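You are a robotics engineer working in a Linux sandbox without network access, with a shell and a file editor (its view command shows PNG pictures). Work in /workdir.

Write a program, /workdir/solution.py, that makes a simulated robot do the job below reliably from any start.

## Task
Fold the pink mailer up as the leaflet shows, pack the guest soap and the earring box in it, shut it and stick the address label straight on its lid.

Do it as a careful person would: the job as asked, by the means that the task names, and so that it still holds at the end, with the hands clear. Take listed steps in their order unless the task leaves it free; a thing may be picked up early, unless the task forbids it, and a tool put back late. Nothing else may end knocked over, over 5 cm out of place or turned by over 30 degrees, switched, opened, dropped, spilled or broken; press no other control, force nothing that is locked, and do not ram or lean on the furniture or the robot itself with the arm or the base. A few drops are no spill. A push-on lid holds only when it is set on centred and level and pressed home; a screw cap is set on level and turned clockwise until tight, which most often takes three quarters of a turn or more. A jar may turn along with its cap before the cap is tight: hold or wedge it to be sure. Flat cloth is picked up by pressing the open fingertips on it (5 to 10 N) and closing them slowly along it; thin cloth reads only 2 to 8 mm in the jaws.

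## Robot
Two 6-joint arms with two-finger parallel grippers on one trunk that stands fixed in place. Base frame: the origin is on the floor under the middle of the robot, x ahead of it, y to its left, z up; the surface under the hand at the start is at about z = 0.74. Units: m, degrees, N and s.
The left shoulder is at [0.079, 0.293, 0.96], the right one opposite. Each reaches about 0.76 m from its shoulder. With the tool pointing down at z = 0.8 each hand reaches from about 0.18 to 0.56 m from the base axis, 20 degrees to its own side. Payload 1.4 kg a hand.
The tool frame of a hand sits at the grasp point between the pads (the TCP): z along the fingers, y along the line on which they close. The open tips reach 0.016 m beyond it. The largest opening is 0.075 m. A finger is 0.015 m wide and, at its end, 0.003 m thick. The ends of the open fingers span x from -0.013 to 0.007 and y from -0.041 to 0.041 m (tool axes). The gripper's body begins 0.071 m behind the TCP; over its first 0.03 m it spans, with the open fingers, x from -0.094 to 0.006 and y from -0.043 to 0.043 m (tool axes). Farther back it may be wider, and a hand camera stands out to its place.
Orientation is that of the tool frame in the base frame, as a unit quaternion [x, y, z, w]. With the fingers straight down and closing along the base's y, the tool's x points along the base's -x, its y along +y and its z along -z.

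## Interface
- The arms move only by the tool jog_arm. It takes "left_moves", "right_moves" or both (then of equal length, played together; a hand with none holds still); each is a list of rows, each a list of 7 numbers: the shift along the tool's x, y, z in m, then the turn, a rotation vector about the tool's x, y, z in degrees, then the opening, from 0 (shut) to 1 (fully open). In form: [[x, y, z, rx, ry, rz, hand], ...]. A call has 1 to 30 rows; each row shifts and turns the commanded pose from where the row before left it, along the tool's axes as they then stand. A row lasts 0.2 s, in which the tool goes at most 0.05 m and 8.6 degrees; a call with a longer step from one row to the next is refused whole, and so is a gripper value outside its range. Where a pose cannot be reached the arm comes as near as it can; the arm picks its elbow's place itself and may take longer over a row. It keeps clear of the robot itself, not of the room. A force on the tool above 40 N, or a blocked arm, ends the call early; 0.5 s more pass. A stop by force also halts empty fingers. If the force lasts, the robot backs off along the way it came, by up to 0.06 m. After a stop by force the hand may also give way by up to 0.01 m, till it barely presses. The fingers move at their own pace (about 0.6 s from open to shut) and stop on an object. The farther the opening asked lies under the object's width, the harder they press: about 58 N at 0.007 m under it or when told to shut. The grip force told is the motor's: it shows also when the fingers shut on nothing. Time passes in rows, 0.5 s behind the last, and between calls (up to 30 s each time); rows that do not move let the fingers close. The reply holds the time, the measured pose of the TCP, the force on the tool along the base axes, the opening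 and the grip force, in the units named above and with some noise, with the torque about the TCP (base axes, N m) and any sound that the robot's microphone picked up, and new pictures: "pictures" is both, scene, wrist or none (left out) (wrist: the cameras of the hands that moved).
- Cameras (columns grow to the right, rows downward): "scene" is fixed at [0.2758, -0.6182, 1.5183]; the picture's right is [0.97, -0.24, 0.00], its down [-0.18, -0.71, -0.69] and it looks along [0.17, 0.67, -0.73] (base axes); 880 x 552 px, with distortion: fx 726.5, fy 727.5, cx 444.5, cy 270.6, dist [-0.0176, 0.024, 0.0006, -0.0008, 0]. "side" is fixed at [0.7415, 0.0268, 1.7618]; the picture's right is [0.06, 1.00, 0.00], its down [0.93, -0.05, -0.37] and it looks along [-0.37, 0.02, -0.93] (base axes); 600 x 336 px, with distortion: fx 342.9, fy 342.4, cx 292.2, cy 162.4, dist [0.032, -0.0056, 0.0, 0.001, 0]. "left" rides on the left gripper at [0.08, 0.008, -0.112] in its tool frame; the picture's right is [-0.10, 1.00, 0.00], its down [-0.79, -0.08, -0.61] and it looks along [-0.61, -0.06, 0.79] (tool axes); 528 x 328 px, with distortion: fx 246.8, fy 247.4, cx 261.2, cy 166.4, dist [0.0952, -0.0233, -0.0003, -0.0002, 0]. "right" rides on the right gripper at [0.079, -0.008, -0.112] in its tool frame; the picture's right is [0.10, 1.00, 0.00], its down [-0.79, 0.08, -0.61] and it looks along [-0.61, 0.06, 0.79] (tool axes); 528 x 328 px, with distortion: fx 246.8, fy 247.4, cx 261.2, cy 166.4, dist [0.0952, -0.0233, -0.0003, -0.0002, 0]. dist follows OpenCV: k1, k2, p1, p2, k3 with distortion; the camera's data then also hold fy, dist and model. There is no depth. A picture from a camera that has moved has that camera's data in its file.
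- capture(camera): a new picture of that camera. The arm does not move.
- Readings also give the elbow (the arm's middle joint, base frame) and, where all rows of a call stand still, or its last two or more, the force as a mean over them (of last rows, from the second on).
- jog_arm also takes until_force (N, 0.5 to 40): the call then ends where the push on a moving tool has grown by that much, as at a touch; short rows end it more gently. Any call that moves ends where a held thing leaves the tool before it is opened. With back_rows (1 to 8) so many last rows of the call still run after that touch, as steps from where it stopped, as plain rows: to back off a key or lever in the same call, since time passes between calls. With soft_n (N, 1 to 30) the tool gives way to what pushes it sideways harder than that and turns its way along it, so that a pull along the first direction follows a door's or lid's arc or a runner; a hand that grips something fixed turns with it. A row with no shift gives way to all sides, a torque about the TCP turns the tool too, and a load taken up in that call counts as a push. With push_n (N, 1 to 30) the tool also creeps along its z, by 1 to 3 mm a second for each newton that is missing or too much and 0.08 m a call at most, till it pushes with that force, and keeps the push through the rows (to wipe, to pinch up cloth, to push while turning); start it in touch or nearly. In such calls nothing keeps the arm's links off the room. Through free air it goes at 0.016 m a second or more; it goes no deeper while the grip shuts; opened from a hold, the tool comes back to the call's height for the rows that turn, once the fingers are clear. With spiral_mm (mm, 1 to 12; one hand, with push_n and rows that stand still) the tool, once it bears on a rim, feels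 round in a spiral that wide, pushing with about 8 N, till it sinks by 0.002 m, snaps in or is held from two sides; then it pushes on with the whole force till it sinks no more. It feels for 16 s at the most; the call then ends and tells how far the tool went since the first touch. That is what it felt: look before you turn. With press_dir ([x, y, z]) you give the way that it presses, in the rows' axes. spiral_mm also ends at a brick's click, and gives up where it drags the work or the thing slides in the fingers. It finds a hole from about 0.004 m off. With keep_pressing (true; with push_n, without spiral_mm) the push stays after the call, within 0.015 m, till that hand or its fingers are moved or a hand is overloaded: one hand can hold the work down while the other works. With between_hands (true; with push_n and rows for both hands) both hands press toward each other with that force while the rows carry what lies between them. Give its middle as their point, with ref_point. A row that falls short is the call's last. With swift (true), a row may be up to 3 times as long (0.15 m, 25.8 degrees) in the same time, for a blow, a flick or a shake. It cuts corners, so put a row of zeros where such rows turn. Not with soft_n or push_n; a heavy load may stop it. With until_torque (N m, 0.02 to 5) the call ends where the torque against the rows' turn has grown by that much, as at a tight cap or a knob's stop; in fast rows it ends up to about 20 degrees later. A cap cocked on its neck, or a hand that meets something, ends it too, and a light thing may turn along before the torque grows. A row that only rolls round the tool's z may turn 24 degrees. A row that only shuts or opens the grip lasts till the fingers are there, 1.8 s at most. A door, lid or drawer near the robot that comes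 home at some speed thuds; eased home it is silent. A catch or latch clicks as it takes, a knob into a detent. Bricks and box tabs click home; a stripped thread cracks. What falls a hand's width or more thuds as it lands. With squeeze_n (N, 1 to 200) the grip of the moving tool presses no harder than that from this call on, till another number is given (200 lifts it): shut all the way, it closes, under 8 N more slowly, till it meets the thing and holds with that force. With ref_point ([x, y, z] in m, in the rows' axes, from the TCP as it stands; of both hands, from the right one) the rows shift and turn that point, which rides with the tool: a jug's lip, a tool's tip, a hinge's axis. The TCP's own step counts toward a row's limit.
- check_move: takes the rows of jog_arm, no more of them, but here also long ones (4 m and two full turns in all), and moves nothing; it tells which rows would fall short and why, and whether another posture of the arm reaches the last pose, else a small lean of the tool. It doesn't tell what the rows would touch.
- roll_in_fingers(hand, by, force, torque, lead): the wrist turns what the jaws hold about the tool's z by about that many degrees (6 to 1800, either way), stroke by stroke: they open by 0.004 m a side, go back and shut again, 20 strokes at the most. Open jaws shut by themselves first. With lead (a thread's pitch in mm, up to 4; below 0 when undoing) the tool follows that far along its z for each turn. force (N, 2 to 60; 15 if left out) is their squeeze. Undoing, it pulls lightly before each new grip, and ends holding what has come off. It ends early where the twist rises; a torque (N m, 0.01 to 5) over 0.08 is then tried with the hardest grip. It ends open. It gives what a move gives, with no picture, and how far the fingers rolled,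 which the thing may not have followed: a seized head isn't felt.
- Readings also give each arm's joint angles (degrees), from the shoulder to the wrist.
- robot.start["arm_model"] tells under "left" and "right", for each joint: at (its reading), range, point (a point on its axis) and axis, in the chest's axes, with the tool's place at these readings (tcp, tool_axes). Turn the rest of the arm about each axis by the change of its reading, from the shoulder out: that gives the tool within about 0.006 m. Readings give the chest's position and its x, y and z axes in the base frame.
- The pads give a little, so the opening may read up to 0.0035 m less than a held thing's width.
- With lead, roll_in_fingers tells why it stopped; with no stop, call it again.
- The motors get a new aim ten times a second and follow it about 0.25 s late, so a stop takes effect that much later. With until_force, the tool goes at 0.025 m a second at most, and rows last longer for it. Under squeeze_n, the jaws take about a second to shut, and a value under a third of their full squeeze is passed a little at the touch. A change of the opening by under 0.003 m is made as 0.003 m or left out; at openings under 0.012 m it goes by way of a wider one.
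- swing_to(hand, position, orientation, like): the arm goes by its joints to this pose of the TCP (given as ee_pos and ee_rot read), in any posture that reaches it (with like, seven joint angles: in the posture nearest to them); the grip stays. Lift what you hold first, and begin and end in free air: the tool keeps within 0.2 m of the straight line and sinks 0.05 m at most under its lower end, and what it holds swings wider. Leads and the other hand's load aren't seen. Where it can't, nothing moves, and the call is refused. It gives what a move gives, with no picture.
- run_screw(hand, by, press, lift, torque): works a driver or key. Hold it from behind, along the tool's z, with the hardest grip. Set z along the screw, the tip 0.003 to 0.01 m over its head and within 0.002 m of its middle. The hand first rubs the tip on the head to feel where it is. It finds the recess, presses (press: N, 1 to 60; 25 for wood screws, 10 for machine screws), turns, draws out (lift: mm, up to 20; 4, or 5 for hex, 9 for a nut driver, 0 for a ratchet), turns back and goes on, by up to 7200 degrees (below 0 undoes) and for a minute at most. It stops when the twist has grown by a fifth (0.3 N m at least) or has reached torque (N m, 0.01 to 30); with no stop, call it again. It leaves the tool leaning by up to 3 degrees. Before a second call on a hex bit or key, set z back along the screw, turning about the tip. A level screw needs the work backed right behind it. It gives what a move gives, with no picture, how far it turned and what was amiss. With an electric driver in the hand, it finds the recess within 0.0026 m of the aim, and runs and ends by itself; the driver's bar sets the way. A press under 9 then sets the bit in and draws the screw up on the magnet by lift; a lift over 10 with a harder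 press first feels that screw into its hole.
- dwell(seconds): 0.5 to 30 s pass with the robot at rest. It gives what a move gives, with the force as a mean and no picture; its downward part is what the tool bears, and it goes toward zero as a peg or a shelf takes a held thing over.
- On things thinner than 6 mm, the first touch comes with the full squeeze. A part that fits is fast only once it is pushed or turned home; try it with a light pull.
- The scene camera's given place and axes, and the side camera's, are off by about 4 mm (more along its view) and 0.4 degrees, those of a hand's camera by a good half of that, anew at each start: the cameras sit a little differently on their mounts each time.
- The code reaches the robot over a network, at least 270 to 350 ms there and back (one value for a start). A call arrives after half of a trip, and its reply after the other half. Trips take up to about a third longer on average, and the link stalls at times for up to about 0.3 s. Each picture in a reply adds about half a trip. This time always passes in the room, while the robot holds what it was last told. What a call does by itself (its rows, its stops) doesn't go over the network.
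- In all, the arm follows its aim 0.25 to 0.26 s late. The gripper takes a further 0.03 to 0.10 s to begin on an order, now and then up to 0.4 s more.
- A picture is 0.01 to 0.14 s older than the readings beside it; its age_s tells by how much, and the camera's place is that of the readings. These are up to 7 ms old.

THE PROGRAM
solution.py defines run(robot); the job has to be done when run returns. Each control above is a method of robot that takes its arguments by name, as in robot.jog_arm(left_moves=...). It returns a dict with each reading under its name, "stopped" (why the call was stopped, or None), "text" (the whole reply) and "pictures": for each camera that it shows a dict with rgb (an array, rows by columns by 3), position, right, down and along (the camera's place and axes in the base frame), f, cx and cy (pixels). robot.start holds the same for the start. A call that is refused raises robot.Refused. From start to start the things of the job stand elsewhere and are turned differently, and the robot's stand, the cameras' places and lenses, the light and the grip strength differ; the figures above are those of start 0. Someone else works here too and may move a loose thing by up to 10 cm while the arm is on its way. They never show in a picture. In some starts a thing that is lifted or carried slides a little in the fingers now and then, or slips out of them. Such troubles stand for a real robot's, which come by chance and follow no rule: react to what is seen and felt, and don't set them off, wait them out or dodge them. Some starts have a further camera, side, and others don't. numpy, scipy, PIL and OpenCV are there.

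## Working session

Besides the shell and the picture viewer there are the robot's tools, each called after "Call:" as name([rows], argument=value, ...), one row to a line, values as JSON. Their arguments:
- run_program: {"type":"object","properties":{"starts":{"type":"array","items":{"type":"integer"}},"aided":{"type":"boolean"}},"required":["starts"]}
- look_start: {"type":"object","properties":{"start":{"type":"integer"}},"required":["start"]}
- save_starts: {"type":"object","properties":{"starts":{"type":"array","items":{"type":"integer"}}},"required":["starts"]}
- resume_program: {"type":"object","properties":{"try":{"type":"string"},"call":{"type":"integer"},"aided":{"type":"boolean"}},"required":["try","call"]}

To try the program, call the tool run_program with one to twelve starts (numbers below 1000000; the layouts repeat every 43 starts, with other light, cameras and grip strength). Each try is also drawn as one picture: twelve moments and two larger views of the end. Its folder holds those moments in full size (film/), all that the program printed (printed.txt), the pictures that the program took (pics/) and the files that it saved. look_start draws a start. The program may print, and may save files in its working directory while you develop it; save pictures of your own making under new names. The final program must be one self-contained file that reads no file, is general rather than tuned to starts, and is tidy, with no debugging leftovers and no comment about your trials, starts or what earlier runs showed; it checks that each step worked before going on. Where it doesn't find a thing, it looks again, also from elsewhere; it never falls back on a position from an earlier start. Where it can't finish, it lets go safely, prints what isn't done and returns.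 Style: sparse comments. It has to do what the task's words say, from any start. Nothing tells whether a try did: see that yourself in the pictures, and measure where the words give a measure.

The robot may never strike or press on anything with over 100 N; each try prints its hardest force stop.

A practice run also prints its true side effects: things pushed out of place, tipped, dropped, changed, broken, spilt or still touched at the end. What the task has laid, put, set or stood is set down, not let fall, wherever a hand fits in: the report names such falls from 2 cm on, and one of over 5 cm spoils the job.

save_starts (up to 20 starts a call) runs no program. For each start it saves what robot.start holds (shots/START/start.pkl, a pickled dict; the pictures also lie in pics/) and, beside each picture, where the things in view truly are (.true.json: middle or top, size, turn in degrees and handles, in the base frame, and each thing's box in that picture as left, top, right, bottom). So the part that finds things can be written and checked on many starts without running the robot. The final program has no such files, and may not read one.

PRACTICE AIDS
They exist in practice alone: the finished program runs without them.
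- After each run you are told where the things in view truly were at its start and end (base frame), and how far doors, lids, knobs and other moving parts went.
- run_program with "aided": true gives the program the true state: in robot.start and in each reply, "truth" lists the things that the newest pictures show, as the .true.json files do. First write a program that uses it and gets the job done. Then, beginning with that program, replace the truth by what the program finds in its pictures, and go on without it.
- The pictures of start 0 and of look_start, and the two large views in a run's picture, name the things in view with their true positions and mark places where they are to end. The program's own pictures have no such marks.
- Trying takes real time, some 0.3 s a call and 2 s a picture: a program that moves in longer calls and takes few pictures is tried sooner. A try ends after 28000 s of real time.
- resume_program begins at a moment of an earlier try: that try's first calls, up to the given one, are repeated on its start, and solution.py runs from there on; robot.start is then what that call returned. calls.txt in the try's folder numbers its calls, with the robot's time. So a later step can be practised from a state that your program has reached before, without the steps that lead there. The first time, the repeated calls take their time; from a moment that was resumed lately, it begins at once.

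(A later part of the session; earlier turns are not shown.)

```bash
cd /workdir && cat dev/job.py
```

```text
from core import *

FEEDER, LID = 75.0, 64.0


def flat_rim(angles):
    T = panel_poses(angles)
    return OUTLINE[[T[name][2, 2] > 0.9999 for name in OWNER]]


class Stroke:
    """Rows for one hand, laid out in the mailer's frame as the path of one fingertip."""

    def __init__(self, rig, hand, R, side=(0, 0, 0), gap=0.0):
        self.rig, self.hand = rig, hand
        self.finger = np.sign(np.round(R[:, 1] @ side, 3))
        self.p, self.R, self.gap, self.force = None, R, gap, np.zeros(3)
        self.path, self.gaps, self.forces = [], [], []
        self.floor = 0.0

    def tip(self, R, gap):
        return vec(np.clip(-1 - 30 * R[2, 0], -5, 4.5), self.finger * gap / 2, 16)

    def pose(self, p, R, gap):
        return placed(self.rig.M, p + self.floor * Z, R, self.tip(R, gap))

    def add(self, rows):
        self.path += rows
        self.gaps += [self.gap] * len(rows)
        self.forces += [self.force] * len(rows)
        return self

    def arrive(self, p, height=90, step=25.0):
        gap, self.gap, self.p = self.gap, self.rig.gap[self.hand], np.asarray(p, float)
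        self.add(self.rig.rise(self.hand, TABLE + height, step))
        self.gap = gap
        start = self.path[-1] if self.path else None
        return self.add(self.rig.cross(self.hand, self.pose(p, self.R, gap), TABLE + height, step, start))

    def to(self, p=None, R=None, gap=None, force=(0, 0, 0), step=12.0, rows=1):
        p = self.p if p is None else np.asarray(p, float)
        R, gap = self.R if R is None else R, self.gap if gap is None else gap
        p0, R0, gap0, force0, turn = self.p, self.R, self.gap, self.force, rotvec(R @ self.R.T)
        sizes = np.linalg.norm(p - p0) / step, np.linalg.norm(turn) / 7, abs(gap - gap0) / 20, rows
        arm = self.rig.arms[self.hand]
        bend = arm.joints_for(self.pose(p, R, gap)) - arm.joints_for(self.pose(p0, R0, gap0))
        count = int(np.ceil(max(*sizes, abs(bend[:4]).max() / max(4, step / 3)) - 1e-6))
        for s in np.arange(1, count + 1) / count:
            self.p, self.R = p0 + s * (p - p0), rot(s * turn) @ R0
            self.gap, self.force = gap0 + s * (gap - gap0), force0 + s * (force - force0)
            T = self.rig.command(self.hand, self.pose(self.p, self.R, self.gap),
                                 self.rig.M[:3, :3] @ self.force, self.tip(self.R, self.gap))
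            self.add(self.rig.line(self.hand, [T], 45, 8.4, self.path[-1] if self.path else None))
        return self

    def reached(self):
        return at(inv(self.rig.M) @ self.rig.tool(self.hand), self.tip(self.R, self.gap)) - self.floor * Z

    def touched(self, height):
        """Takes heights from here on from the surface that the fingertip presses on."""
        error = self.reached()[2] - height
        self.floor, self.p = self.floor + error, self.p - error * Z

    def stay(self):
        """Goes on from where the fingertip now is."""
        self.p = self.reached() * (1, 1, 0) + self.p * Z

    def rebase(self):
        self.p = self.reached()
        return self

    def by(self, d, **how):
        return self.to(self.p + d, **how)

    def wait(self, rows):
        return self.to(force=self.force, rows=rows)


class Crease:
    """A crease of the flat blank, and the upright plane in which its flap is folded."""

    def __init__(self, origin, inward, length):
        self.origin, self.inward, self.length = vec(*origin, 0), inward, length

    def point(self, u, z):
        return self.origin + u * self.inward + z * Z

    def along(self, angle):
        return Z * sin(angle) - self.inward * cos(angle)

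    def arc(self, angle, radius):
        return self.origin + Z * CARD / 2 + radius * self.along(angle)

    def tilted(self, R, tilt):
        return rot(np.cross(self.inward, Z) * tilt) @ R


def upright(body, lean):
    return facing(leaning((body, lean)), body)


LABEL_PIN = facing(leaning((X, 30), (Y, -5)), X * cos(25) + Y * sin(25))


class Job(Rig):
    def __init__(self, robot):
        super().__init__(robot)
        self.calibration = Calibration(self.arms)
        self.angles = {}
        self.M = None

    def find_blank(self):
        view = self.view("scene")
        grid = table_grid((430, 0), 400, 8, CARD)
        _, M = match_blank(card_evidence(view, grid), grid, range(0, 360, 6))
        T, _, _ = view.fit(inv(view.T) @ M, OUTLINE, (12, 7, 4, 3), [30] * 3 + [2] * 3)
        M = view.T @ T
        ray = M[:3, 3] - view.T[:3, 3]
        self.M = flat_pose(*(M[:3, 3] + ray * (TABLE - M[2, 3]) / ray[2] / 2)[:2], yaw_of(M))
        self.calibration.new_place(self.M, (7, 7, 0.6))

    def sight(self, hand, rough=False):
        """Adds a hand's picture of the flat parts of the blank to the calibration."""
        view = self.view(hand)
        given = view.T
        if self.width(hand) > OPEN - 1:
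            self.calibration.add_fingers(hand, view, self.reading(hand))
        view.T, M, rim = self.camera(hand, view), self.M, flat_rim(self.angles)
        if rough:
            grid = table_grid(M[:2, 3], 330, 5, CARD)
            _, M = match_blank(card_evidence(view, grid), grid, yaw_of(M) + np.arange(-12, 13, 3))
        reaches = (22, 14, 8, 5, 3, 3) if rough else (12, 7, 4, 3)
        T, info, good = view.fit(inv(view.T) @ M, rim, reaches, [25] * 3 + [5] * 3)
        if good.sum() > 40:
            self.calibration.add(hand, self.joints(hand), given, T, info)

    def calibrate(self):
        centre = flat_pose(max(self.M[0, 3], 380), self.M[1, 3], -90)
        for k, (p, lean, body) in enumerate((
                ((170, -40, 170), [], (-0.8, 0.6)),
                ((175, 40, 110), [(-X, 15)], (-1, -0.4)),
                ((120, -110, 110), [(-X, 30)], (0, 1)),
                ((175, -20, 100), [(Y, 30)], (-1, 0.1)))):
            paths = {}
            for h, s in SIDE.items():
                flip = vec(s, 1, 1)
                R = facing(leaning(*lean) * flip, vec(*body, 0) * flip)
                paths[h] = self.cross(h, self.eased(h, placed(centre, p * flip, R)), TABLE + 100)
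            self.play(paths, rest=1, pictures="wrist")
            for h in HANDS:
                self.sight(h, rough=k == 0)
            self.M = self.calibration.solve()

    def locate(self):
        pass

    def run(self, *strokes, **options):
        paths = {s.hand: s.path for s in strokes}
        gaps = {s.hand: [self.gap[s.hand]] + s.gaps for s in strokes}
        for s in strokes:
            s.path, s.gaps, s.forces = [], [], []
        return self.play(paths, gaps, **options)

    def here(self, hand):
        """A stroke that begins where the hand is."""
        T = inv(self.M) @ self.tool(hand)
        stroke = Stroke(self, hand, T[:3, :3], gap=self.gap[hand])
        stroke.p = stroke.reached()
        return stroke

    def pin(self, hand, p, force=9, height=100, lean=25, tilt=8, heading=0, above=14):
        """Shut fingers, leaning away from the other hand, that press on the card."""
        inward = -SIDE[hand] * X
        R = facing(leaning((inward, lean), (Y, tilt)), inward * cos(heading) + Y * sin(heading))
        p = vec(*p, CARD)[:3]
        high = pose(Z * above) @ placed(self.M, p, R)
        R = self.M[:3, :3].T @ self.eased(hand, high)[:3, :3]
        stroke = Stroke(self, hand, R).arrive(p + (above - CARD) * Z, height)
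        return stroke.to(p, step=6).to(force=-Z * force, rows=2)

    def aside(self, hand, height=120):
        s, square = SIDE[hand], inv(self.M) @ flat_pose(*self.M[:2, 3], -90)
        T = self.eased(hand, placed(self.M @ square, (s * 210, -40, 140), upright(unit((-s, 1, 0)), 10)))
        return Stroke(self, hand, self.M[:3, :3].T @ T[:3, :3], gap=OPEN).arrive(at(square, (s * 210, -40, 140)), height)

    def clear(self):
        strokes = [self.aside(hand) for hand in HANDS]
        self.run(*(stroke.wait(1) for stroke in strokes), pictures="wrist")
        for hand in HANDS:
            drift = offset(inv(self.aim[hand]) @ self.reading(hand))
            if np.linalg.norm(drift[:3]) > 9 or np.linalg.norm(drift[3:]) > 3:
                self.aim[hand] = self.reading(hand)
                self.adrift.add(hand)
        self.settle()
        self.locate()

    def stance(self, hand, crease, body, lean, *keys):
        """Tool axes for work on a crease: leaning along it no more than it takes to reach the keys (u, z, tilt)."""
        for lean in range(lean, 40, 3):
            R = upright(body, lean)
            if self.reaches(hand, *(placed(self.M, crease.point(u, z), crease.tilted(R, tilt)) for u, z, tilt in keys)):
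                return R
        raise Unreachable("a flap is out of reach")

    def catch(self, hand, crease, R, pin, push=6):
        """Sets one fingertip on the table and lets it slide up against a flat flap's cut edge."""
        length = crease.length
        stroke = Stroke(self, hand, crease.tilted(R, 4), -crease.inward, OPEN)
        stroke.arrive(crease.point(-length - 6, 10), 70).to(crease.point(-length - 6, -2), force=-7 * Z, step=5)
        self.run(stroke.wait(1))
        stroke.touched(0)
        stroke.to(crease.point(-length, 0), force=push * crease.inward - 7 * Z, rows=2)
        stroke.to(force=push * crease.inward - Z, rows=5)
        self.brace(pin, stroke)
        return stroke

    def brace(self, pin, stroke, share=0.6):
        """Lets the pinning hand lean against the stroke's push, row by row."""
        for force in stroke.forces[len(pin.path):]:
            pin.to(force=pin.force * Z - share * force * (1, 1, 0), rows=1, step=200)

    def carry(self, stroke, pin, crease, R, keys):
        """Takes a flap through the keys: angle, radius less its length, tilt, opening, thrust along it, push across it."""
        for angle, short, tilt, gap, thrust, push in keys:
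            force = push * crease.along(angle + 90) - thrust * crease.along(angle)
            stroke.to(crease.arc(angle, crease.length - short) - Z, crease.tilted(R, tilt), gap, force, step=18)
        self.brace(pin, stroke)

    def let_up(self, stroke, pin, crease, start=155):
        for angle in range(start, 60, -20):
            stroke.to(crease.arc(angle, crease.length - 8), step=20)
        stroke.to(crease.arc(70, crease.length + 25), step=20)
        self.brace(pin, stroke)
        self.run(stroke, pin, pictures="wrist")

    def fold_back_ear(self, hand, thrust=10):
        s = SIDE[hand]
        crease = Crease((s * 90, 76), -s * X, 49)
        R = self.stance(hand, crease, Y, 3, (30, 50, 0), (60, 5, 20))
        pin = self.pin(OTHER[hand], (-s * 46, 82), 20, lean=30)
        self.run(pin, self.aside(hand), pictures="wrist")
        self.locate()
        pin.stay()
        if self.angles.get(hand + " back ear", 0) < 12:
            stroke = self.catch(hand, crease, R, pin)
            self.carry(stroke, pin, crease, R, [(angle, 0, 4, OPEN, share * thrust, 1)
                                                for angle, share in ((8, 0.8), (20, 1), (35, 1), (50, 0.8))])
            self.carry(stroke, pin, crease, R, ((68, 0, 6, 55, 5, 2), (88, 4, 12, 35, 3, 2)))
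        else:
            stroke = Stroke(self, hand, crease.tilted(R, 20), -crease.inward, 35).arrive(crease.point(-58, 4), 70)
            self.carry(stroke, pin, crease, R, [(angle, short, 20, 35, 0, 1) for angle, short in ((4, 4), (20, 7), (45, 10), (68, 10), (88, 10))])
        self.run(stroke, pin, pictures="wrist")
        self.carry(stroke, pin, crease, R, [(angle, 10, 20, 25, 0, push) for angle, push in ((108, 2), (130, 3), (150, 3), (172, 9))])
        self.run(stroke, pin, pictures="wrist")
        self.let_up(stroke, pin, crease)

    def crease_back(self, hand):
        """Bends the back wall up once, so that the base rocks off the table when that wall is pressed down."""
        stroke, lean = self.take_back_ear(hand, 0, (34, 31), 0)
        turn = 62 - lean
        self.turn_back(stroke, turn)
        self.run(stroke, pictures="wrist")
        self.turn_back(stroke, -0.55 * turn, 3)
        self.run(stroke.to(gap=36).wait(1).by(vec(0, -15, 55), step=25), pictures="wrist")

    def fold_front(self, hand):
        """Gets a finger under the front wall while the base is rocked up, then folds the wall right over."""
        s = SIDE[hand]
        crease, R = Crease((s * 40, -51.5), Y, 60.5), upright(-s * X, 26)
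        on_base = lambda: self.pin(OTHER[hand], (-s * 30, 21), 22, 50, lean=33, tilt=-4, heading=35, above=26)
        raised = self.angles["front"] > 25
        pin = on_base() if raised else self.pin(OTHER[hand], (-s * 25, 84), 12, lean=32, tilt=-4, heading=30, above=28)
        self.run(pin, self.aside(hand), pictures="wrist")
        self.locate()
        pin.stay()
        stroke = Stroke(self, hand, crease.tilted(R, 16), -Y, OPEN).arrive(crease.point(-68, 30), 125)
        stroke.to(crease.point(-64, 9), crease.tilted(R, 20), step=20).to(crease.point(-44, 9), crease.tilted(R, 28))
        self.run(stroke, pictures="wrist")
        if not raised:
            pin = on_base()
            self.run(pin, pictures="wrist")
            self.locate()
            pin.stay()
        self.carry(stroke, pin, crease, R, (
            (22, 10, 28, OPEN, 0, 2), (38, 12, 28, OPEN, 0, 4), (56, 14, 28, 65, 0, 5), (76, 14, 24, 50, 0, 6),
            (94, 13, 21, 38, 0, 6), (112, 13, 21, 30, 0, 6)))
        self.run(stroke, pin, pictures="wrist")
        self.locate()
        if self.angles["front"] < 75:
            raise Trouble("the front wall did not come up")
        pin.stay()
        self.carry(stroke, pin, crease, R, [(angle, 10, 21, 25, 0, push) for angle, push in ((134, 7), (148, 10), (154, 18))])
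        self.run(stroke.wait(1), pin, pictures="wrist")
        self.let_up(stroke, pin, crease, 135)

    def crease_side(self, hand):
        """Slips shut fingers under the end of a side flap while the base is rocked up, and bends the flap up."""
        s = SIDE[hand]
        crease = Crease((s * 93.3, -28), -s * X, 128)
        hold = lambda y, force, height: self.pin(OTHER[hand], (-s * 30, y), force, height, lean=18, tilt=-3, heading=10, above=30)
        pin = hold(84, 12, 110)
        self.run(pin, self.aside(hand), pictures="wrist")
        self.locate()
        stroke = Stroke(self, hand, crease.tilted(upright(Y, 18), 42), crease.inward).arrive(crease.point(-140, 14), 110)
        self.run(stroke.to(crease.point(-130, 9)).to(crease.point(-114, 10)).to(crease.point(-111, 20)), pictures="wrist")
        pin = hold(22, 16, 40)
        self.run(pin, pictures="wrist")
        self.locate()
        pin.stay()
        for angle in (18, 30, 42, 54, 66, 77):
            stroke.to(crease.arc(angle, 110), force=1.5 * crease.along(angle + 90), step=25)
        self.run(stroke, pictures="wrist")
        self.run(stroke.to(crease.arc(55, 114), step=25).to(crease.arc(42, 150), step=20), pictures="wrist")

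    def fold_front_ear(self, hand):
        s = SIDE[hand]
        self.run(self.pin(OTHER[hand], (-s * 48, 20), 20, lean=27, above=22), self.aside(hand), pictures="wrist")
< truncated lines 318-324 >
...y[0][1], Y).arrive(way[0][0])
        for k in way[1:]:
            stroke.to(*k)
        self.run(stroke.to(*key(58, -48, 28, 0, 4)).wait(1), pictures="wrist")
        for p, R, gap in way[:2:-1]:
            stroke.to(p, R, gap + 3, step=18)
        self.run(stroke.by(Z * 65, step=30), pictures="wrist")

    def take_back_ear(self, hand, angle, spot, lean):
        """Pinches a back ear at a spot (along the wall, off the wall) while the back wall stands at that angle."""
        p = at(panel_poses({"back": angle})["back"], (SIDE[hand] * 88.5, 51.5 + spot[0], spot[1]))
        while lean < 20 and not self.reaches(hand, placed(self.M, p + 40 * Z, upright(Y, lean))):
            lean += 2
        stroke = Stroke(self, hand, upright(Y, lean), gap=36).arrive(p, 115)
        self.run(stroke.to(gap=0).wait(1), squeeze_n=200, pictures="wrist")
        return stroke, lean

    def turn_back(self, stroke, by, steps=10):
        T = about(vec(0, 51.5, CARD / 2), X * by / steps)
        for _ in range(steps):
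            stroke.to(at(T, stroke.p), T[:3, :3] @ stroke.R, force=-3 * Z)

    def raise_back(self, hand, goal):
        """Turns the back wall up by its ears, hand over hand; this hand ends holding it down."""
        first, lean = self.take_back_ear(OTHER[hand], 0, (34, 31), 0)
        angle = 56 - lean
        self.turn_back(first, angle)
        self.run(first, pictures="wrist")
        self.locate()
        second, _ = self.take_back_ear(hand, angle, (38, 27), 4)
        self.run(first.to(gap=36).wait(1).by(vec(0, -12, 50), step=25), pictures="wrist")
        self.turn_back(second, 91 - angle)
        self.run(second.to(force=-14 * Z, rows=2), self.aside(OTHER[hand]), pictures="wrist")
        self.locate()
        if self.angles["back"] < 84:
            self.turn_back(second, min(20, 93 - self.angles["back"]))
            self.run(second.to(force=-16 * Z, rows=2), pictures="wrist")
            self.locate()
        shift = at(inv(self.M), goal[:3, 3]) * (1, 1, 0)
        if np.linalg.norm(shift) > 18:
            self.run(second.rebase().by(shift, force=-7 * Z, step=8).wait(1), pictures="wrist")
            self.locate()
        self.run(second.rebase().to(force=-16 * Z, rows=2).wait(1), pictures="wrist")
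        self.locate()
        return second

    def roll_side(self, hand):
        """Scoops a side flap up, turns its inner wall over the ears and pinches its tab into the slot."""
        s = SIDE[hand]
        crease, R = Crease((s * 93.3, -13), -s * X, 61), upright(Y, 27)
        low = max(self.angles[hand + " wall"] - 9, 4)
        stroke = Stroke(self, hand, crease.tilted(R, 42), crease.inward).arrive(crease.arc(low, 146), 125)
        self.run(stroke.to(crease.arc(low, 112)), pictures="wrist")
        for angle, radius, gap in ((25, 110, 0), (40, 110, 0), (54, 104, 10), (68, 92, 34), (82, 82, 58), (94, 78, 70)):
            if angle > low:
                stroke.to(crease.arc(angle, radius), gap=gap, step=16)
        self.run(stroke.to(crease.point(22, 78)).to(crease.point(42, 72), crease.tilted(R, 40), 66), pictures="wrist")
        for u, z, tilt, gap in ((52, 55, 24, 61), (49, 36, 10, 54), (40, 22, 2, 44), (31, 14, 0, 35)):
            stroke.to(crease.point(u, z), crease.tilted(R, tilt), gap)
        self.run(stroke, pictures="wrist", squeeze_n=200)
        self.run(stroke.to(crease.point(4, 14), gap=0, rows=4).wait(2), pictures="wrist")
        return stroke

    def clicked(self):
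        return "click" in str(self.reply.get("heard", ""))

    def lock_side(self, stroke):
        """Strokes the pinched inner wall down under a light grip till its tab clicks home."""
        locked = self.clicked()
        for squeeze, force in ((9, 16), (9, 24), (9, 31), (14, 34)):
            if not locked:
                self.run(stroke.to(force=-force * Z, rows=2).wait(2), squeeze_n=squeeze, pictures="wrist")
                locked = self.clicked()
        stroke.p = np.clip(stroke.reached(), stroke.p - 10, stroke.p + 10)
        self.run(stroke.to(force=-12 * Z, rows=2).wait(1), squeeze_n=200)
        return locked or self.clicked()

    def let_go(self, stroke, gap=30):
        stroke.to(rows=1).to(gap=gap).wait(1)
        self.run(stroke.by(vec(0, -16, 75), step=25), pictures="wrist")

    def in_panel(self, name):
        return panel_poses(self.angles)[name]

    def lid_pose(self, hand, lean):
        """The lid's frame, and tool axes that close across the lid with the fingers leaning in from the hand's side."""
        F, s = self.in_panel("lid"), SIDE[hand]
        return F, F[:3, :3] @ facing(vec(-s * sin(lean), -cos(lean), 0), vec(-s, 1, 0))

    def hold_lid(self, hand):
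        s, (F, R) = SIDE[hand], self.lid_pose(hand, 70)
        stroke = Stroke(self, hand, R, gap=50).arrive(at(F, (s * 165, 165, 1.5)), 110)
        stroke.to(at(F, (s * 120, 156, 1.5)), step=20).to(at(F, (s * 64, 154, 1.5)), step=20)
        self.run(stroke.to(gap=0).wait(1), squeeze_n=200, pictures="wrist")
        return stroke

    def fold_over(self, hand, holder, hinge, out, lean, push):
        """One finger sweeps a flap of the standing lid round its crease, then the two pinch it flat."""
        F, R = self.lid_pose(hand, lean)
        along = lambda angle: F[:3, :3] @ (out * cos(angle) + Z * sin(angle))
        spot = lambda angle, radius: at(F, (*hinge, CARD / 2)) + radius * along(angle)
        stroke = Stroke(self, hand, R, F[:3, 2]).arrive(spot(-24, 76), 110).to(spot(-36, 44), step=18)
        for angle, gap, share in ((-12, 0, 0.2), (8, 18, 0.6), (30, 34, 0.9), (55, 48, 1), (80, 56, 1), (103, 56, 1), (125, 48, 0.8)):
            stroke.to(spot(angle, 36), gap=gap, force=share * push * along(angle + 90))
        self.brace(holder, stroke, 1)
        self.run(stroke, holder, pictures="wrist")
        stroke.to(spot(150, 35), gap=24, force=-0.4 * push * along(0)).to(spot(175, 34), gap=0, rows=2).wait(1)
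        self.brace(holder, stroke, 1)
        self.run(stroke, holder, squeeze_n=200, pictures="wrist")
        return stroke, [(spot(angle, radius), None, gap) for angle, radius, gap in ((140, 34, 32), (105, 36, 46), (70, 42, 52), (28, 82, 52))]

    def leave(self, stroke, way):
        for key in way:
            stroke.to(*key, step=18)
        self.run(stroke, pictures="wrist")

    def fold_lid_flaps(self):
        holder = self.hold_lid("left")
        self.locate()
        self.leave(*self.fold_over("right", holder, (25, 212.1), Y, 55, 5))
        self.run(self.aside("right", 200), pictures="wrist")
        self.locate()
        right = self.fold_over("right", holder, (82.1, 148), X, 70, 3)
        self.run(holder.to(gap=40).by(-115 * X, step=25), pictures="wrist")
        self.locate()
        left = self.fold_over("left", right[0], (-82.1, 148), -X, 70, 3)
        self.leave(*left)
        shift = (at(inv(self.M), (375, -35, TABLE))) * (1, 1, 0)
        self.leave(right[0].by(shift, step=15), [(p + shift, R, gap) for p, R, gap in right[1]])

    def shut_lid(self, hand):
        """One hand squeezes the tuck flap toward the lid and steers it in; the other presses the lid home."""
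        s, R = SIDE[hand], upright(-SIDE[hand] * X, 25)
        fold = lambda lid, tuck: panel_poses({"back": 90, "lid": lid, "tuck": tuck})

        def grip(lid, tuck):
            T = fold(lid, tuck)
            front = at(T["tuck"], (s * 42, 241, 0))
            d = at(T["lid"], (s * 42, 180, 0)) - front
            return front, rot(X * max(0, np.degrees(np.arctan2(d[2], d[1])))) @ R, np.linalg.norm(d)

        lid, tuck = self.angles["lid"] + self.angles["back"] - 90, self.angles["tuck"]
        stroke = Stroke(self, hand, R, -Y, 60).arrive(grip(lid, tuck)[0] + 20 * Z, 190)
        for angle in np.linspace(lid, max(lid, 42), 6):
            stroke.to(grip(angle, tuck + 5)[0])
        self.run(stroke, pictures="wrist")
        for key in ((44, 100), (43, 118), (44, 134), (54, 134), (64, 134), (72, 132)):
            stroke.to(*grip(*key), step=8)
            self.run(stroke, pictures="wrist", squeeze_n=15)
        self.locate()
        spot = lambda lid: at(fold(lid, 90)["lid"], (-s * 48, 172, 0))
        press = self.pin(OTHER[hand], spot(74), 4, 130, lean=33, tilt=-5)
        self.run(press, pictures="wrist")
        self.run(stroke.to(gap=stroke.gap + 6).by(-70 * stroke.R[:, 2], step=15), pictures="wrist")
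        self.run(press.to(spot(82), force=-6 * Z, rows=2).to(spot(90), force=-22 * Z, rows=4).wait(1), pictures="wrist")
        self.run(press.to(rows=2).by(50 * Z, step=15), pictures="wrist")

    def carry_thing(self, hand, start, goal, lean, width):
        """Takes a flat thing across its X, from one pose to another (both in the mailer's frame)."""
        tip, R = vec(0, 4, 6), upright(Y, lean)
        stroke = Stroke(self, hand, start[:3, :3] @ R, gap=OPEN).arrive(at(start, tip + 30 * Z), 120)
        self.run(stroke.to(at(start, tip)).wait(1), pictures="wrist")
        self.run(stroke.to(gap=0).wait(5), squeeze_n=16, pictures="wrist")
        if abs(self.width(hand) - width) > 6:
            raise Trouble("the fingers missed a thing")
        above = at(goal, tip + 72 * Z)
        stroke = Stroke(self, hand, goal[:3, :3] @ R).arrive((SIDE[hand] * 170, -70, 110), 110)
        stroke.to(above - 40 * Y + 10 * Z, step=35).to(above, step=20)
        self.run(stroke.wait(1), pictures="wrist")
        self.run(stroke.to(at(goal, tip), force=-2 * Z).wait(1), pictures="wrist")
        stroke.to(gap=width + 9, rows=1).wait(2).to(above - 10 * Y, step=20).by(vec(0, -50, 30), step=25)
        self.run(stroke, pictures="wrist")

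    def slide(self, way, span, height, force=7):
        """Two fingertips press on the blank and take it through the places in way."""
        moves = [inv(self.M) @ M for M in way]
        across = self.M[:3, :3].T @ rot(-Z * yaw_of(moves[-1]) / 2) @ -Y
        strokes = []
        for hand, s in SIDE.items():
            p = s * span * across + Z * height
            tips = [at(M, p) for M in (self.M, *way)]
            far = max(tips, key=lambda t: np.linalg.norm((t - self.arms[hand].points[0])[:2]))
            R = facing(leaning((-s * across, 62 - 0.45 * span)), -s * across)
            R = self.M[:3, :3].T @ self.eased(hand, placed(np.eye(4), far + Z * 30, self.M[:3, :3] @ R))[:3, :3]
            strokes.append(Stroke(self, hand, R).arrive(p + Z * 12, 90 + height / 2).to(p - Z * 3, force=-3 * Z, step=6).wait(1))
        self.run(*strokes)
        for stroke in strokes:
            stroke.touched(height)
            p, R = stroke.p * (1, 1, 0) + Z * height, stroke.R
            for T in moves:
                lead = 0.5 * force * unit((at(T, p) - stroke.p) * (1, 1, 0) + 1e-6)
                stroke.to(at(T, p), rot(Z * yaw_of(T) / 2) @ R, force=lead - force * Z, step=40)
        self.run(*strokes)
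        for _ in range(2):
            lags = [(stroke.p - stroke.reached()) * (1, 1, 0) for stroke in strokes]
            if max(map(np.linalg.norm, lags)) > 6:
                self.run(*(stroke.to(force=stroke.force + np.clip(0.3 * lag, -3, 3), rows=2)
                           for stroke, lag in zip(strokes, lags)))
        for stroke in strokes:
            stroke.to(stroke.reached() * (1, 1, 0) + Z * height, force=-force * Z, rows=2).to(rows=2).by(Z * 30, step=15)
        self.run(*strokes)
        self.M = way[-1]

    def bring(self, goal, span=88, height=CARD):
        for _ in range(6):
            turn = wrap(yaw_of(goal) - yaw_of(self.M))
            shift = goal[:3, 3] - self.M[:3, 3]
            if abs(turn) < 7 and np.linalg.norm(shift[:2]) < 20:
                return
            parts = max(1, np.ceil(abs(turn) / 68))
            count = int(max(abs(turn) / parts / 5, np.linalg.norm(shift) / 12, 2))
            self.slide([pose(self.M[:3, 3] + s * shift, rot(Z * s * turn / parts) @ self.M[:3, :3])
                        for s in np.arange(1, count + 1) / count], span, height)
            self.clear()


    def label_poses(self, F, R, height):
        p = vec(-31 * np.sign(R[0, 0]), -20, height + 3)
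        return [placed(F, p + d, R) for d in (0 * Z, -35 * R[:, 2] * (1, 1, 0), vec(0, -15, 50))]

    def label_plan(self, label):
        """Tool axes that reach the label's free edge, and a place for the mailer where they reach its lid."""
        grips = [(pitch, turn, side) for pitch in (15, 22, 30, 38, 46) for turn in (0, 15, -15, 30, -30) for side in (1, -1)]
        places = [(x, y, turn) for x in (420, 460, 500) for y in (-25, -70, 20) for turn in range(-60, 76, 15)]
        for pitch, turn, side in sorted(grips, key=lambda g: g[0] + 0.4 * abs(g[1])):
            grip = lambda pitch: rot(-X * pitch) @ rot(Z * turn) @ facing(Y, side * X)
            take, lay = grip(pitch), grip(max(pitch, 23))
            if self.reaches("right", *self.label_poses(label, take, FEEDER), room=10):
                for x, y, turn in sorted(places, key=lambda p: p[0] + abs(p[1] + 25) + 2 * abs(p[2])):
                    M = flat_pose(x, y, turn - 90)
                    poses, pin = self.label_poses(M @ pose(20 * X), lay, LID), placed(M, (-8, 22, LID), LABEL_PIN)
                    if self.reaches("right", *poses, room=20) and self.reaches("left", pin, pose(Z * 40) @ pin) \
                            and min(self.apart(pin, T) for T in poses[:2]) > 30:
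                        return take, lay, M
        raise Unreachable("the label is out of reach")

    def pinch_label(self, R):
        p = vec(-31 * np.sign(R[0, 0]) - 6 * R[0, 2], -20, FEEDER - 10 * R[2, 2])
        stroke = Stroke(self, "right", R, gap=24).arrive(p - 35 * R[:, 2] * (1, 1, 0), 150)
        self.run(stroke.to(p, step=8), pictures="wrist")
        self.run(stroke.to(p + 0.6 * (p - stroke.reached())).wait(1))
        self.run(stroke.to(gap=0).wait(2), squeeze_n=200, pictures="wrist")
        return stroke

    def lay_label(self, R, grip):
        centre = vec(20, 0, LID)
        p = centre + grip
        stroke = Stroke(self, "right", R).arrive(p + 45 * Z, 160)
        self.run(stroke, pictures="wrist")
        self.run(stroke.to(p + 20 * Z).wait(1), pictures="wrist")
        self.run(stroke.to(p + 8 * Z, step=5).wait(1), pictures="wrist")
        pin = self.pin("left", centre + (-28, 22, 0), 6, 130, lean=30, tilt=-5, heading=25)
        self.run(pin, pictures="wrist")
        self.run(stroke.to(gap=8).by(3 * Z).wait(1), pictures="wrist")
        self.run(stroke.by(-30 * R[:, 2] * (1, 1, 0), step=6), pictures="wrist")
        self.run(stroke.by(vec(30, -5, 30), step=20).by(vec(130, 0, 10), step=35), pictures="wrist")
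        self.run(self.aside("right", 130), pin.to(rows=1).by(vec(-20, 0, 25)))
        pin = self.pin("left", centre + (30, 22, 0), 6, 80, lean=20)
        for x, y in ((0, 22), (0, 0), (30, 0), (30, -22), (0, -22), (-30, -22), (-30, 0)):
            pin.to(rows=1).by(12 * Z).to(centre + (x, y, 12), step=30).by(-12 * Z).to(force=-6 * Z).wait(1)
        self.run(pin.to().by(50 * Z, step=20), pictures="wrist")
```

```bash
cd /workdir && sed -n 312,330p dev/job.py && cat dev/first.py && cat solution.py && cat dev/show.py dev/pics.py
```

```text
        self.run(stroke, pictures="wrist")
        self.run(stroke.to(crease.arc(55, 114), step=25).to(crease.arc(42, 150), step=20), pictures="wrist")

    def fold_front_ear(self, hand):
        s = SIDE[hand]
        self.run(self.pin(OTHER[hand], (-s * 48, 20), 20, lean=27, above=22), self.aside(hand), pictures="wrist")
        self.locate()
        lean = max(0.0, 58 * cos(self.angles.get("front", 88)))
        key = lambda x, y, z, tilt, gap: ((s * x, y, z), rot(X * tilt) @ upright(-s * X, 28), gap)
        way = [key(126, -82 - lean, 16, 12, 0), key(134, -56, 16, 18, 0), key(130, -36, 17, 18, 0),
               key(118, -22, 22, 14, 42 + lean), key(97, -16, 26, 6, 42 + lean / 2), key(75, -22, 28, 0, 35),
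               key(62, -34, 28, 0, 22)]
        stroke = Stroke(self, hand, way[0][1], Y).arrive(way[0][0])
        for k in way[1:]:
            stroke.to(*k)
        self.run(stroke.to(*key(58, -48, 28, 0, 4)).wait(1), pictures="wrist")
        for p, R, gap in way[:2:-1]:
            stroke.to(p, R, gap + 3, step=18)
        self.run(stroke.by(Z * 65, step=30), pictures="wrist")
"aided top level for experiments"
from job import *
from harness import *
def attempt(j,f,*a,**k):
    try: f(*a,**k); ok=True
    except Trouble as e: j.robot.say('TROUBLE',f.__name__,e,[f'{x.name}:{x.lineno}' for x in traceback.extract_tb(e.__traceback__)][1:5]); ok=False
    for _ in range(2):
        try: j.clear(); break
        except Trouble as e: j.robot.say('TROUBLE clear',e)
    j.robot.capture(camera='scene'); j.locate()
    return ok
fake=lambda j:isinstance(j.robot.rb,Fake)
def until(j,test,f,*a,n=2,sets={}):
    for _ in range(n):
        if not test():
            attempt(j,f,*a)
            if fake(j): j.robot.A.update(sets); j.locate()
    if not test(): raise Trouble('gave up '+f.__name__)
def thing(j,n):
    t=j.robot.O.get(n) or common.load(startno()%43)[1][n]
    return j.bias@flat_pose(1000*t['centre'][0],1000*t['centre'][1],t['yaw'])
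def creases(j):
    A=lambda n:j.robot.A.get(n,0)
    for h in HANDS[::-1]: until(j,lambda:A(h+' back ear')>70,j.fold_back_ear,h,n=3,sets={h+' back ear':90})
    until(j,lambda:A('back')>13,j.crease_back,'right',sets={'back':20})
    if fake(j): j.fold_front=lambda h:0
    until(j,lambda:A('front')>68,j.fold_front,'left',n=3,sets={'front':80})
    for h in HANDS: until(j,lambda:A(h+' front ear')>70,j.fold_front_ear,h,sets={h+' front ear':90})
    for h in HANDS: until(j,lambda:A(h+' wall')>15,j.crease_side,h,n=3,sets={h+' wall':35})
def walls(j):
    if fake(j): Stroke.rebase=lambda s:s
    hold=j.raise_back('right',flat_pose(max(j.work[0],388),j.work[1],-90))
    a=j.roll_side('left'); j.robot.say('   locked',j.lock_side(a))
    j.let_go(hold); j.run(j.aside('right'),pictures='wrist'); j.locate()
    b=j.roll_side('right'); j.robot.say('   locked',j.lock_side(b))
    shift=at(inv(j.M),(408,np.clip(j.M[1,3],-10,15),TABLE))*(1,1,0)
    if np.linalg.norm(shift)>18:
        shift=at(inv(j.M),(408,np.clip(j.M[1,3],-10,15),TABLE))*(1,1,0); j.run(*(k.rebase().by(shift,force=-3*Z) for k in (a,b)),pictures='wrist')
    j.let_go(a,24); j.let_go(b,24)
    if fake(j): j.M=j.M@pose(shift)
    if fake(j): j.robot.A.update({'back':90,'left wall':90,'right wall':90})
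def pack(j):
    for n,w,x in (('guest soap',45,-36),('earring box',50,28)):
        I=inv(j.M)@thing(j,n); goal=pose((x,2,CARD))
        for a in sorted(range(0,360,90),key=lambda a:abs(wrap(yaw_of(I)+a+45))):
            if n=='guest soap' and a%180==0: continue
            T=pose(I[:3,3]*(1,1,0),rot(Z*(yaw_of(I)+a)))
            lean=next((l for l in (32,20,8) if j.reaches('left',*[placed(j.M@T,(0,4,z),upright(Y,l)) for z in (6,60)])),None)
            if lean==32: break
        j.robot.say('   pack',n,round(yaw_of(T)),lean)
        if fake(j): j.width=lambda h:w
        try: j.carry_thing('left',T,goal,32,w); j.locate()
        except Trouble as e: j.robot.say('TROUBLE carry',e)
def label_look(j):
    rim=panel_rim([(-45,-33),(45,-33),(45,33),(-45,33)],3); rim[:,0,2]=0
    j.run(Stroke(j,'right',j.M[:3,:3].T@j.eased('right',placed(j.M,(0,-30,130),upright(Y,25)))[:3,:3],gap=OPEN).arrive((0,-30,130),130).wait(1),pictures='wrist')
    if not fake(j):
        v=j.view('right'); v.T=j.camera('right',v); v.pink=v.log.min(2); v.dark=-9
        T,_,good=v.fit(inv(v.T)@j.M@pose((0,0,75.3)),rim,(22,12,6,3,3),[15]*3+[2]*3); P=v.T@T
        M=pose(P[:3,3]-Z*75,rot(Z*yaw_of(P))); j.robot.say('   label fit',offset(inv(j.M)@M),good.mean()); j.bias=M@inv(j.M)@j.bias; j.M=M
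class Free(Exception): pass
def release(j,st):
    p0,R=st.p,st.R; z0=st.reached()[2]
    def go(tag,check=True,**k):
        try: j.run(st.wait(1),pictures='wrist',**k)
        except Blocked: pass
        t=j.robot.O.get('address label'); f=j.robot.O.get('label feeder'); up=st.reached()[2]-z0
        j.robot.say('   ',tag,'up',round(up,1),'tilt',t and t['tilt'],f and f['tilt'])
        if check and up>19 and not fake(j): raise Free
    def roll(a):
        st.to(p0,R); T=about(vec(p0[0],0,75),Y*a); st.to(at(T,p0),T[:3,:3]@R,rows=abs(a)/4); go(f'roll {a}',False)
        st.to(p0+3*Z,R,rows=abs(a)/5); go('unroll',False); st.to(p0+28*Z); go('lift')
    try:
        st.to(p0+28*Z); go('up')
        for a in (12,-12,17,-17):
            try: roll(a)
            except Unreachable: pass
    except Free: return True
    return fake(j)
def label(j,lay):
    take,layR,M=j.label_plan(thing(j,'address label')); j.robot.say('   plan',take[:,2]*10,take[:,0]*10,M[:2,3],round(yaw_of(M)))
    if lay: attempt(j,j.bring,M,60,LID)
    M,b=j.M,j.bias
    try:
        j.M=thing(j,'address label'); label_look(j)
        st=j.pinch_label(take); grip=st.p*(1,1,0)+3*Z
        free=release(j,st); j.robot.say('   FREE',free)
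        if not free: j.run(st.to(grip+75*Z,take).to(gap=20).wait(2)); j.run(st.by(-50*Y),pictures='wrist'); return
        j.run(st.by(vec(0,-12,25)),pictures='wrist'); j.robot.capture(camera='scene')
    finally: j.M,j.bias=M,b
    if lay: j.lay_label(layR,grip)
import sys; sys.path.insert(0,'/workdir/dev')
from first import *
RES=None
class J(Aided,Job): pass
V={20:(410,-10),18:(400,0),4:(420,20),13:(400,20),6:(420,0),1:(358,50),25:(358,20),0:(380,30),21:(430,-25),36:(430,0)}
def script(j):
    j.find_blank(); j.calibrate(); j.lock(); j.locate(); shut=False; j.work=V[startno()]
    try:
        attempt(j,j.bring,flat_pose(*V[startno()],-90)); creases(j)
        attempt(j,walls,j); A=j.angles
        if min(A['left wall'],A['right wall'])>80:
            attempt(j,pack,j)
            if attempt(j,j.fold_lid_flaps) or fake(j):
                if fake(j): j.angles.update(tuck=85)
                attempt(j,j.shut_lid,'left'); shut=j.angles['lid']>70 or fake(j)
    except Trouble as e: j.robot.say('END',e)
    attempt(j,label,j,shut)
def run(robot): runjob(robot,J,script,RES)
"show.py RUN [regex]: log lines with only the angles that changed"
import sys,glob,re
for d in sorted(glob.glob(f'/workdir/runs/{sys.argv[1]}*')):
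    print('==',d.split('/')[-1]); last={}; cur={}
    for l in open(d+'/log.txt'):
        l=l.rstrip(); cur.update(re.findall(r' ([A-Za-z]{1,3})=(-?\d+)',l))
        if re.match(r'\d+ \d+s',l):
            ch={k:v for k,v in sorted(cur.items()) if abs(int(v)-int(last.get(k,0)))>1}
            l=re.sub(r' [A-Za-z]{1,3}=-?\d+','',l); l=re.sub(r'(-?\d+\.\d?)(?=[ \]])',lambda m:str(round(float(m.group(1)))),l); l=re.sub(r' +\]',']',re.sub(r'\[ +','[',re.sub(' +',' ',l)))
            l=re.sub(r'[lr]\[-?2[01]\d -?\d+ 1[34]\d\] F\[[^\]]*\] w7[45] ','',l)+' '+' '.join(f'{k}={v}' for k,v in ch.items())
            if len(sys.argv)<3 or re.search(sys.argv[2],l) or 'STOP' in l or '!!' in l: print(l[:230]); last.update(ch)
        elif len(sys.argv)<3 or not l.startswith('  ') or re.search(sys.argv[2],l): print(l[:230])
"pics.py RUN n:cam n:cam ... [s=scale] [w=cols]"
import sys,pickle,numpy as np,cv2
L={e['n']:e for e in pickle.load(open(f'/workdir/runs/{sys.argv[1]}/log.pkl','rb'))}; o=dict(a.split('=') for a in sys.argv[2:] if '=' in a); sc=float(o.get('s',1)); ims=[]
for a in sys.argv[2:]:
    if '=' in a: continue
    n,c=a.split(':'); c={'l':'left','r':'right','s':'scene','d':'side'}[c]; p=L[int(n)]['pictures'].get(c)
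    im=np.zeros((328,528,3),np.uint8) if p is None else np.ascontiguousarray(p['rgb']); im=cv2.resize(im,(int(528*sc),int(328*sc)),interpolation=cv2.INTER_CUBIC if sc>1 else cv2.INTER_AREA); cv2.putText(im,a,(4,14),0,.5,(255,255,0),1); ims.append(im)
W=int(o.get('w',3)); ims+=[ims[0]*0]*(-len(ims)%W); cv2.imwrite('/workdir/out/a.png',np.vstack([np.hstack(ims[i:i+W]) for i in range(0,len(ims),W)])[...,::-1])
```

```bash
cd /workdir && sed -n 1,330p dev/core.py
```

```text
import re

import cv2
import numpy as np
from scipy.ndimage import map_coordinates
from scipy.spatial.transform import Rotation

# Lengths are in mm and angles in degrees. The mailer's frame has its origin on the table under
# the middle of the base, X to the right and Y toward the lid.
HANDS = ("left", "right")
OTHER = {"left": "right", "right": "left"}
SIDE = {"left": -1, "right": 1}
TABLE = 740.0
X, Y, Z = np.eye(3)
OPEN = 75.0
CARD = 3.0


class Trouble(Exception):
    pass


class Unreachable(Trouble):
    pass


class Blocked(Trouble):
    pass


def vec(*v):
    return np.array(v, float)


def unit(v):
    return np.asarray(v, float) / np.linalg.norm(v)


def sin(a):
    return np.sin(np.radians(a))


def cos(a):
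    return np.cos(np.radians(a))


def wrap(a, period=360.0):
    return (a + period / 2) % period - period / 2


def rot(v):
    return cv2.Rodrigues(np.radians(np.asarray(v, float)))[0]


def rotvec(R):
    return np.degrees(cv2.Rodrigues(R)[0].ravel())


def pose(p=(0, 0, 0), R=None):
    T = np.eye(4)
    T[:3, 3] = p
    if R is not None:
        T[:3, :3] = R
    return T


def inv(T):
    return pose(-T[:3, :3].T @ T[:3, 3], T[:3, :3].T)


def at(T, P):
    return np.asarray(P, float) @ T[:3, :3].T + T[:3, 3]


def about(point, v):
    R = rot(v)
    return pose(point - R @ point, R)


def nudge(x):
    return pose(x[:3], rot(x[3:]))


def offset(T):
    return np.r_[T[:3, 3], rotvec(T[:3, :3])]


def blend(A, B, s):
    R = A[:3, :3] @ rot(s * rotvec(A[:3, :3].T @ B[:3, :3]))
    return pose(A[:3, 3] + s * (B[:3, 3] - A[:3, 3]), R)


def flat_pose(x, y, yaw):
    return pose((x, y, TABLE), rot((0, 0, yaw)))


def yaw_of(T):
    return np.degrees(np.arctan2(T[1, 0], T[0, 0]))


def carried(T):
    """Turns a small shift and turn in T's frame into the same motion in T's parent frame."""
    R = T[:3, :3]
    A = np.zeros((6, 6))
    A[:3, :3] = A[3:, 3:] = R
    A[:3, 3:] = np.cross(T[:3, 3], R.T).T * np.pi / 180
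    return A


# ---------------------------------------------------------------- the blank

def make_panels():
    def mirrored(half):
        return half + [(-x, y) for x, y in half[::-1] if x]

    def strip(a, b, ya, yb):
        return [(a, -ya), (b, -yb), (b, yb), (a, ya)]

    panels = {
        "base": (None, None, None, strip(-93.3, 93.3, 51.5, 51.5)),
        "front": ("base", (0, -51.5), -X, mirrored(
            [(0, -102), (7, -105), (10, -112), (90, -112), (90, -51.5)])),
        "back": ("base", (0, 51.5), X, mirrored([(90, 51.5), (90, 112.4)])),
        "lid": ("back", (0, 112.4), X, mirrored([(82.1, 112.4), (82.1, 212.1)])),
        "tuck": ("lid", (0, 212.1), X, mirrored([(79, 212.1), (79, 250), (74, 262), (62, 267)])),
    }
    ear = [(90, 54), (135, 54), (139, 58), (139, 94), (114, 109), (90, 110)]
    wing = [(82.1, 113), (100, 118), (120, 133), (135, 158), (135, 188), (82.1, 205)]
    for hand, s in SIDE.items():
        for name, parent, x, shape in (
                ("front ear", "front", 90, [(a, -b) for a, b in ear[::-1]]),
                ("back ear", "back", 90, ear),
                ("wing", "lid", 82.1, wing),
                ("wall", "base", 93.3, strip(93.3, 154.3, 52, 52)),
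                ("top", hand + " wall", 154.3, strip(154.3, 161.1, 50, 50)),
                ("inner", hand + " top", 161.1, strip(161.1, 221, 48, 46))):
            panels[f"{hand} {name}"] = (parent, (s * x, 0), -s * Y, [(s * a, b) for a, b in shape[::s]])
    return panels


PANELS = make_panels()


def panel_poses(angles):
    T = {}
    for name, (parent, point, axis, _) in PANELS.items():
        if parent is None:
            T[name] = np.eye(4)
        else:
            T[name] = T[parent] @ about(vec(*point, CARD / 2), axis * angles.get(name, 0.0))
    return T


def panel_rim(shape, step=4.0, trim=3.0):
    P = np.c_[shape, np.full(len(shape), CARD)]
    rim = []
    for a, b in zip(P, np.roll(P, -1, 0)):
        t = unit(b - a)
        rim += [(a + t * s, t, np.cross(t, Z)) for s in np.arange(trim, np.linalg.norm(b - a) - trim + 1, step)]
    return np.array(rim)


def blank_outline():
    shapes = [np.array(panel[3], np.float32) for panel in PANELS.values()]
    rim, owner = [], []
    for name, panel in PANELS.items():
        for point in panel_rim(panel[3]):
            if all(cv2.pointPolygonTest(s, tuple((point[0] + 5 * point[2])[:2]), False) < 0 for s in shapes):
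                rim.append(point)
                owner.append(name)
    return np.array(rim), np.array(owner)


OUTLINE, OWNER = blank_outline()

# Silhouette of an open finger (tool frame): its outer edge, then the far edge of its inner face.
FINGER_EDGES = ([(7, 55.3, -38), (7, 49.3, -24), (7, 43.9, -10), (7, 41.7, 4), (7, 40.5, 10)],
                [(-7.8, 37.5, 12), (-18.2, 37.5, 0), (-27, 37.5, -14), (-37.5, 37.5, -30)])
FINGER_END = (5.4, 38.7, 16)
TIP = vec(-1, 0, 16)


# ---------------------------------------------------------------- pictures

class View:
    def __init__(self, picture):
        self.rgb = np.ascontiguousarray(picture["rgb"])
        axes = np.stack([picture["right"], picture["down"], picture["along"]], 1)
        self.T = pose(1000 * np.asarray(picture["position"]), Rotation.from_matrix(axes).as_matrix())
        self.focal = vec(picture["f"], picture.get("fy", picture["f"]))
        self.centre = vec(picture["cx"], picture["cy"])
        self.dist = list(picture.get("dist", [0.0] * 5))
        self.log = np.log(cv2.GaussianBlur(self.rgb.astype(np.float32), (0, 0), 0.7) + 12)
        self.light = self.log.mean(2)
        self.pink = self.log[..., 2] - self.log[..., 1]
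        self.dark = np.percentile(self.light, 80) - 0.65

    def pixels(self, P):
        """Projects points given in the camera's frame."""
        z = np.maximum(P[..., 2], 1e-3)
        x, y = P[..., 0] / z, P[..., 1] / z
        k1, k2, p1, p2, k3 = self.dist
        r2 = np.minimum(x * x + y * y, 2.2)
        g = 1 + r2 * (k1 + r2 * (k2 + r2 * k3))
        u = np.stack([x * g + 2 * p1 * x * y + p2 * (r2 + 2 * x * x),
                      y * g + 2 * p2 * x * y + p1 * (r2 + 2 * y * y)], -1)
        return np.clip(u * self.focal + self.centre, -1e4, 1e4)

    def project(self, P):
        return self.pixels(at(inv(self.T), P))

    def sample(self, image, u):
        return map_coordinates(image, [u[..., 1], u[..., 0]], order=1, cval=np.nan)

    def from_above(self, image, grid):
        u = self.project(grid).astype(np.float32)
        return cv2.remap(image, u[..., 0], u[..., 1], cv2.INTER_LINEAR, borderValue=(np.nan,) * 4)

    def edges(self, T, rim, reach, fingers=False):
        """Seeks the edge across each rim point (place, tangent, outward). T leads to the camera's frame."""
        Q = at(T, rim[:, 0])
        u = self.pixels(Q)
        n = (self.pixels(at(T, rim[:, 0] + rim[:, 1])) - u)[:, ::-1] * (1, -1)
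        n *= np.sign(((self.pixels(at(T, rim[:, 0] + rim[:, 2])) - u) * n).sum(1))[:, None]
        n /= np.linalg.norm(n, axis=1)[:, None] + 1e-9
        s = np.arange(-reach - 2, reach + 2.01, 0.5)
        line = u[:, None] + n[:, None] * s[:, None]
        light = self.sample(self.light, line)
        if fingers:
            level = np.exp(light)
            drop = (level[:, 8:] - level[:, :-8]) / 250 * (light[:, :-8] < self.dark)
        else:
            pink = self.sample(self.pink, line)
            drop = (pink[:, :-8] - pink[:, 8:]) * (np.minimum(light[:, :-8], light[:, 8:]) > self.dark)
        drop = np.nan_to_num(drop)
        peak = drop.max(1)
        near = abs(np.arange(drop.shape[1]) - drop.argmax(1)[:, None]) < 7
        w = np.clip(drop - 0.6 * peak[:, None], 0, None) * near
        miss = w @ s[4:-4] / (w.sum(1) + 1e-9)
        slope = np.stack([((self.pixels(at(nudge(e * 0.05), Q)) - u) * n).sum(1) / 0.05 for e in np.eye(6)], 1)
        return miss, slope, (peak > 0.17) & (abs(miss) < reach - 0.6)

    def fit(self, T, rim, reaches, spread, fingers=False):
        """Refines T. Returns it, its information matrix in the camera's frame and the points that agree."""
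        prior = np.diag(1 / np.asarray(spread, float) ** 2) if np.ndim(spread) == 1 else spread
        T0 = T
        for reach in reaches:
            miss, slope, found = self.edges(T, rim, reach, fingers)
            gone = offset(T @ inv(T0))
            x = np.zeros(6)
            for _ in range(6):
                w = found / (1 + ((miss - slope @ x) / max(reach / 5, 0.5)) ** 2) / max(reach / 4, 1) ** 2
                info = slope.T @ (slope * w[:, None])
                x = np.linalg.solve(info + prior, slope.T @ (w * miss) - prior @ gone)
            T = nudge(x) @ T
        return T, info, found & (abs(miss - slope @ x) < 1.2)


def finger_rim():
    rim = []
    for edge, outward in zip(FINGER_EDGES, (Y, -Y)):
        edge = np.array(edge, float)
        for a, b in zip(edge[:-1], edge[1:]):
            rim += [(a + s * (b - a), unit(b - a), outward) for s in (0.2, 0.5, 0.8)]
    rim = np.array(rim + [(FINGER_END, Y, Z)] * 3)
    return np.concatenate([rim, rim * (1, -1, 1)])


FINGERS = finger_rim()


# ---------------------------------------------------------------- arms

class Arm:
    JOINTS = [0, 1, 3, 4, 5, 6]
    STIFFNESS = vec(270, 400, 300, 17, 14, 9)

    def __init__(self, model, chest):
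        pick = lambda key: np.array(model[key], float)[self.JOINTS]
        self.home, self.limits = pick("at"), pick("range")
        self.points = at(chest, 1000 * pick("point"))
        self.axes = np.array([chest[:3, :3] @ unit(a) for a in pick("axis")])
        axes = Rotation.from_matrix(np.array(model["tool_axes"]).T).as_matrix()
        self.tool = chest @ pose(1000 * np.array(model["tcp"]), axes)
        self.error = np.zeros(6)
        self.mount = np.eye(4)

    def chain(self, q):
        T, points, axes = np.eye(4), [], []
        for p, a, turn in zip(self.points, self.axes, q - self.home):
            points.append(at(T, p))
            axes.append(T[:3, :3] @ a)
            T = T @ about(p, a * turn)
        return T @ self.tool, np.array(points), np.array(axes)

    def forward(self, q):
        return self.chain(q)[0]

    def guess(self, T):
        wrist = at(T, (-43, 0, -167))[:2] - self.points[0, :2]
        heading = np.degrees(np.arctan2(wrist[1], wrist[0]))
        roll = wrap(np.degrees(np.arctan2(-T[1, 0], -T[0, 0])) - heading)
        sense = np.sign(self.axes[0, 2])
        return vec(sense * heading, 35, 80, 50, 90, -sense * np.clip(roll, -110, 110))

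    def solve(self, T, near=None):
        for q in ([] if near is None else [near]) + [self.guess(T)]:
            for _ in range(30):
                C, points, axes = self.chain(q)
                e = np.r_[T[:3, 3] - C[:3, 3], 3 * rotvec(T[:3, :3] @ C[:3, :3].T)]
                if e @ e < 0.003:
                    return q
                J = np.c_[np.radians(np.cross(axes, C[:3, 3] - points)), 3 * axes].T
                dq = np.linalg.solve(J.T @ J + 0.002 * np.eye(6), J.T @ e)
                q = np.clip(q + dq * min(1, 25 / abs(dq).max()), self.limits[:, 0] - 6, self.limits[:, 1] + 6)
        raise Unreachable("a pose is out of reach")

    def joints_for(self, T, near=None, margin=0.5):
        """The joint readings at which the tool truly is at T."""
        q = self.solve(T, near) - self.error
        if (q < self.limits[:, 0] + margin).any() or (q > self.limits[:, 1] - margin).any():
            raise Unreachable("a pose lies beyond a joint's range")
        return q

    def room(self, q):
        """How far the wrist, the gripper and its camera stay from the robot's own base."""
        T, points, _ = self.chain(q)
        parts = np.r_[points[3:], at(T, [(88, 0, -124), (-72, 24, -93), (-72, -24, -93)])]
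        beyond = np.maximum(parts[:, [0, 2]] - (180, 863), 0)
        return (np.linalg.norm(beyond, axis=1) - (38, 36, 33, 20, 24, 24)).min()
```

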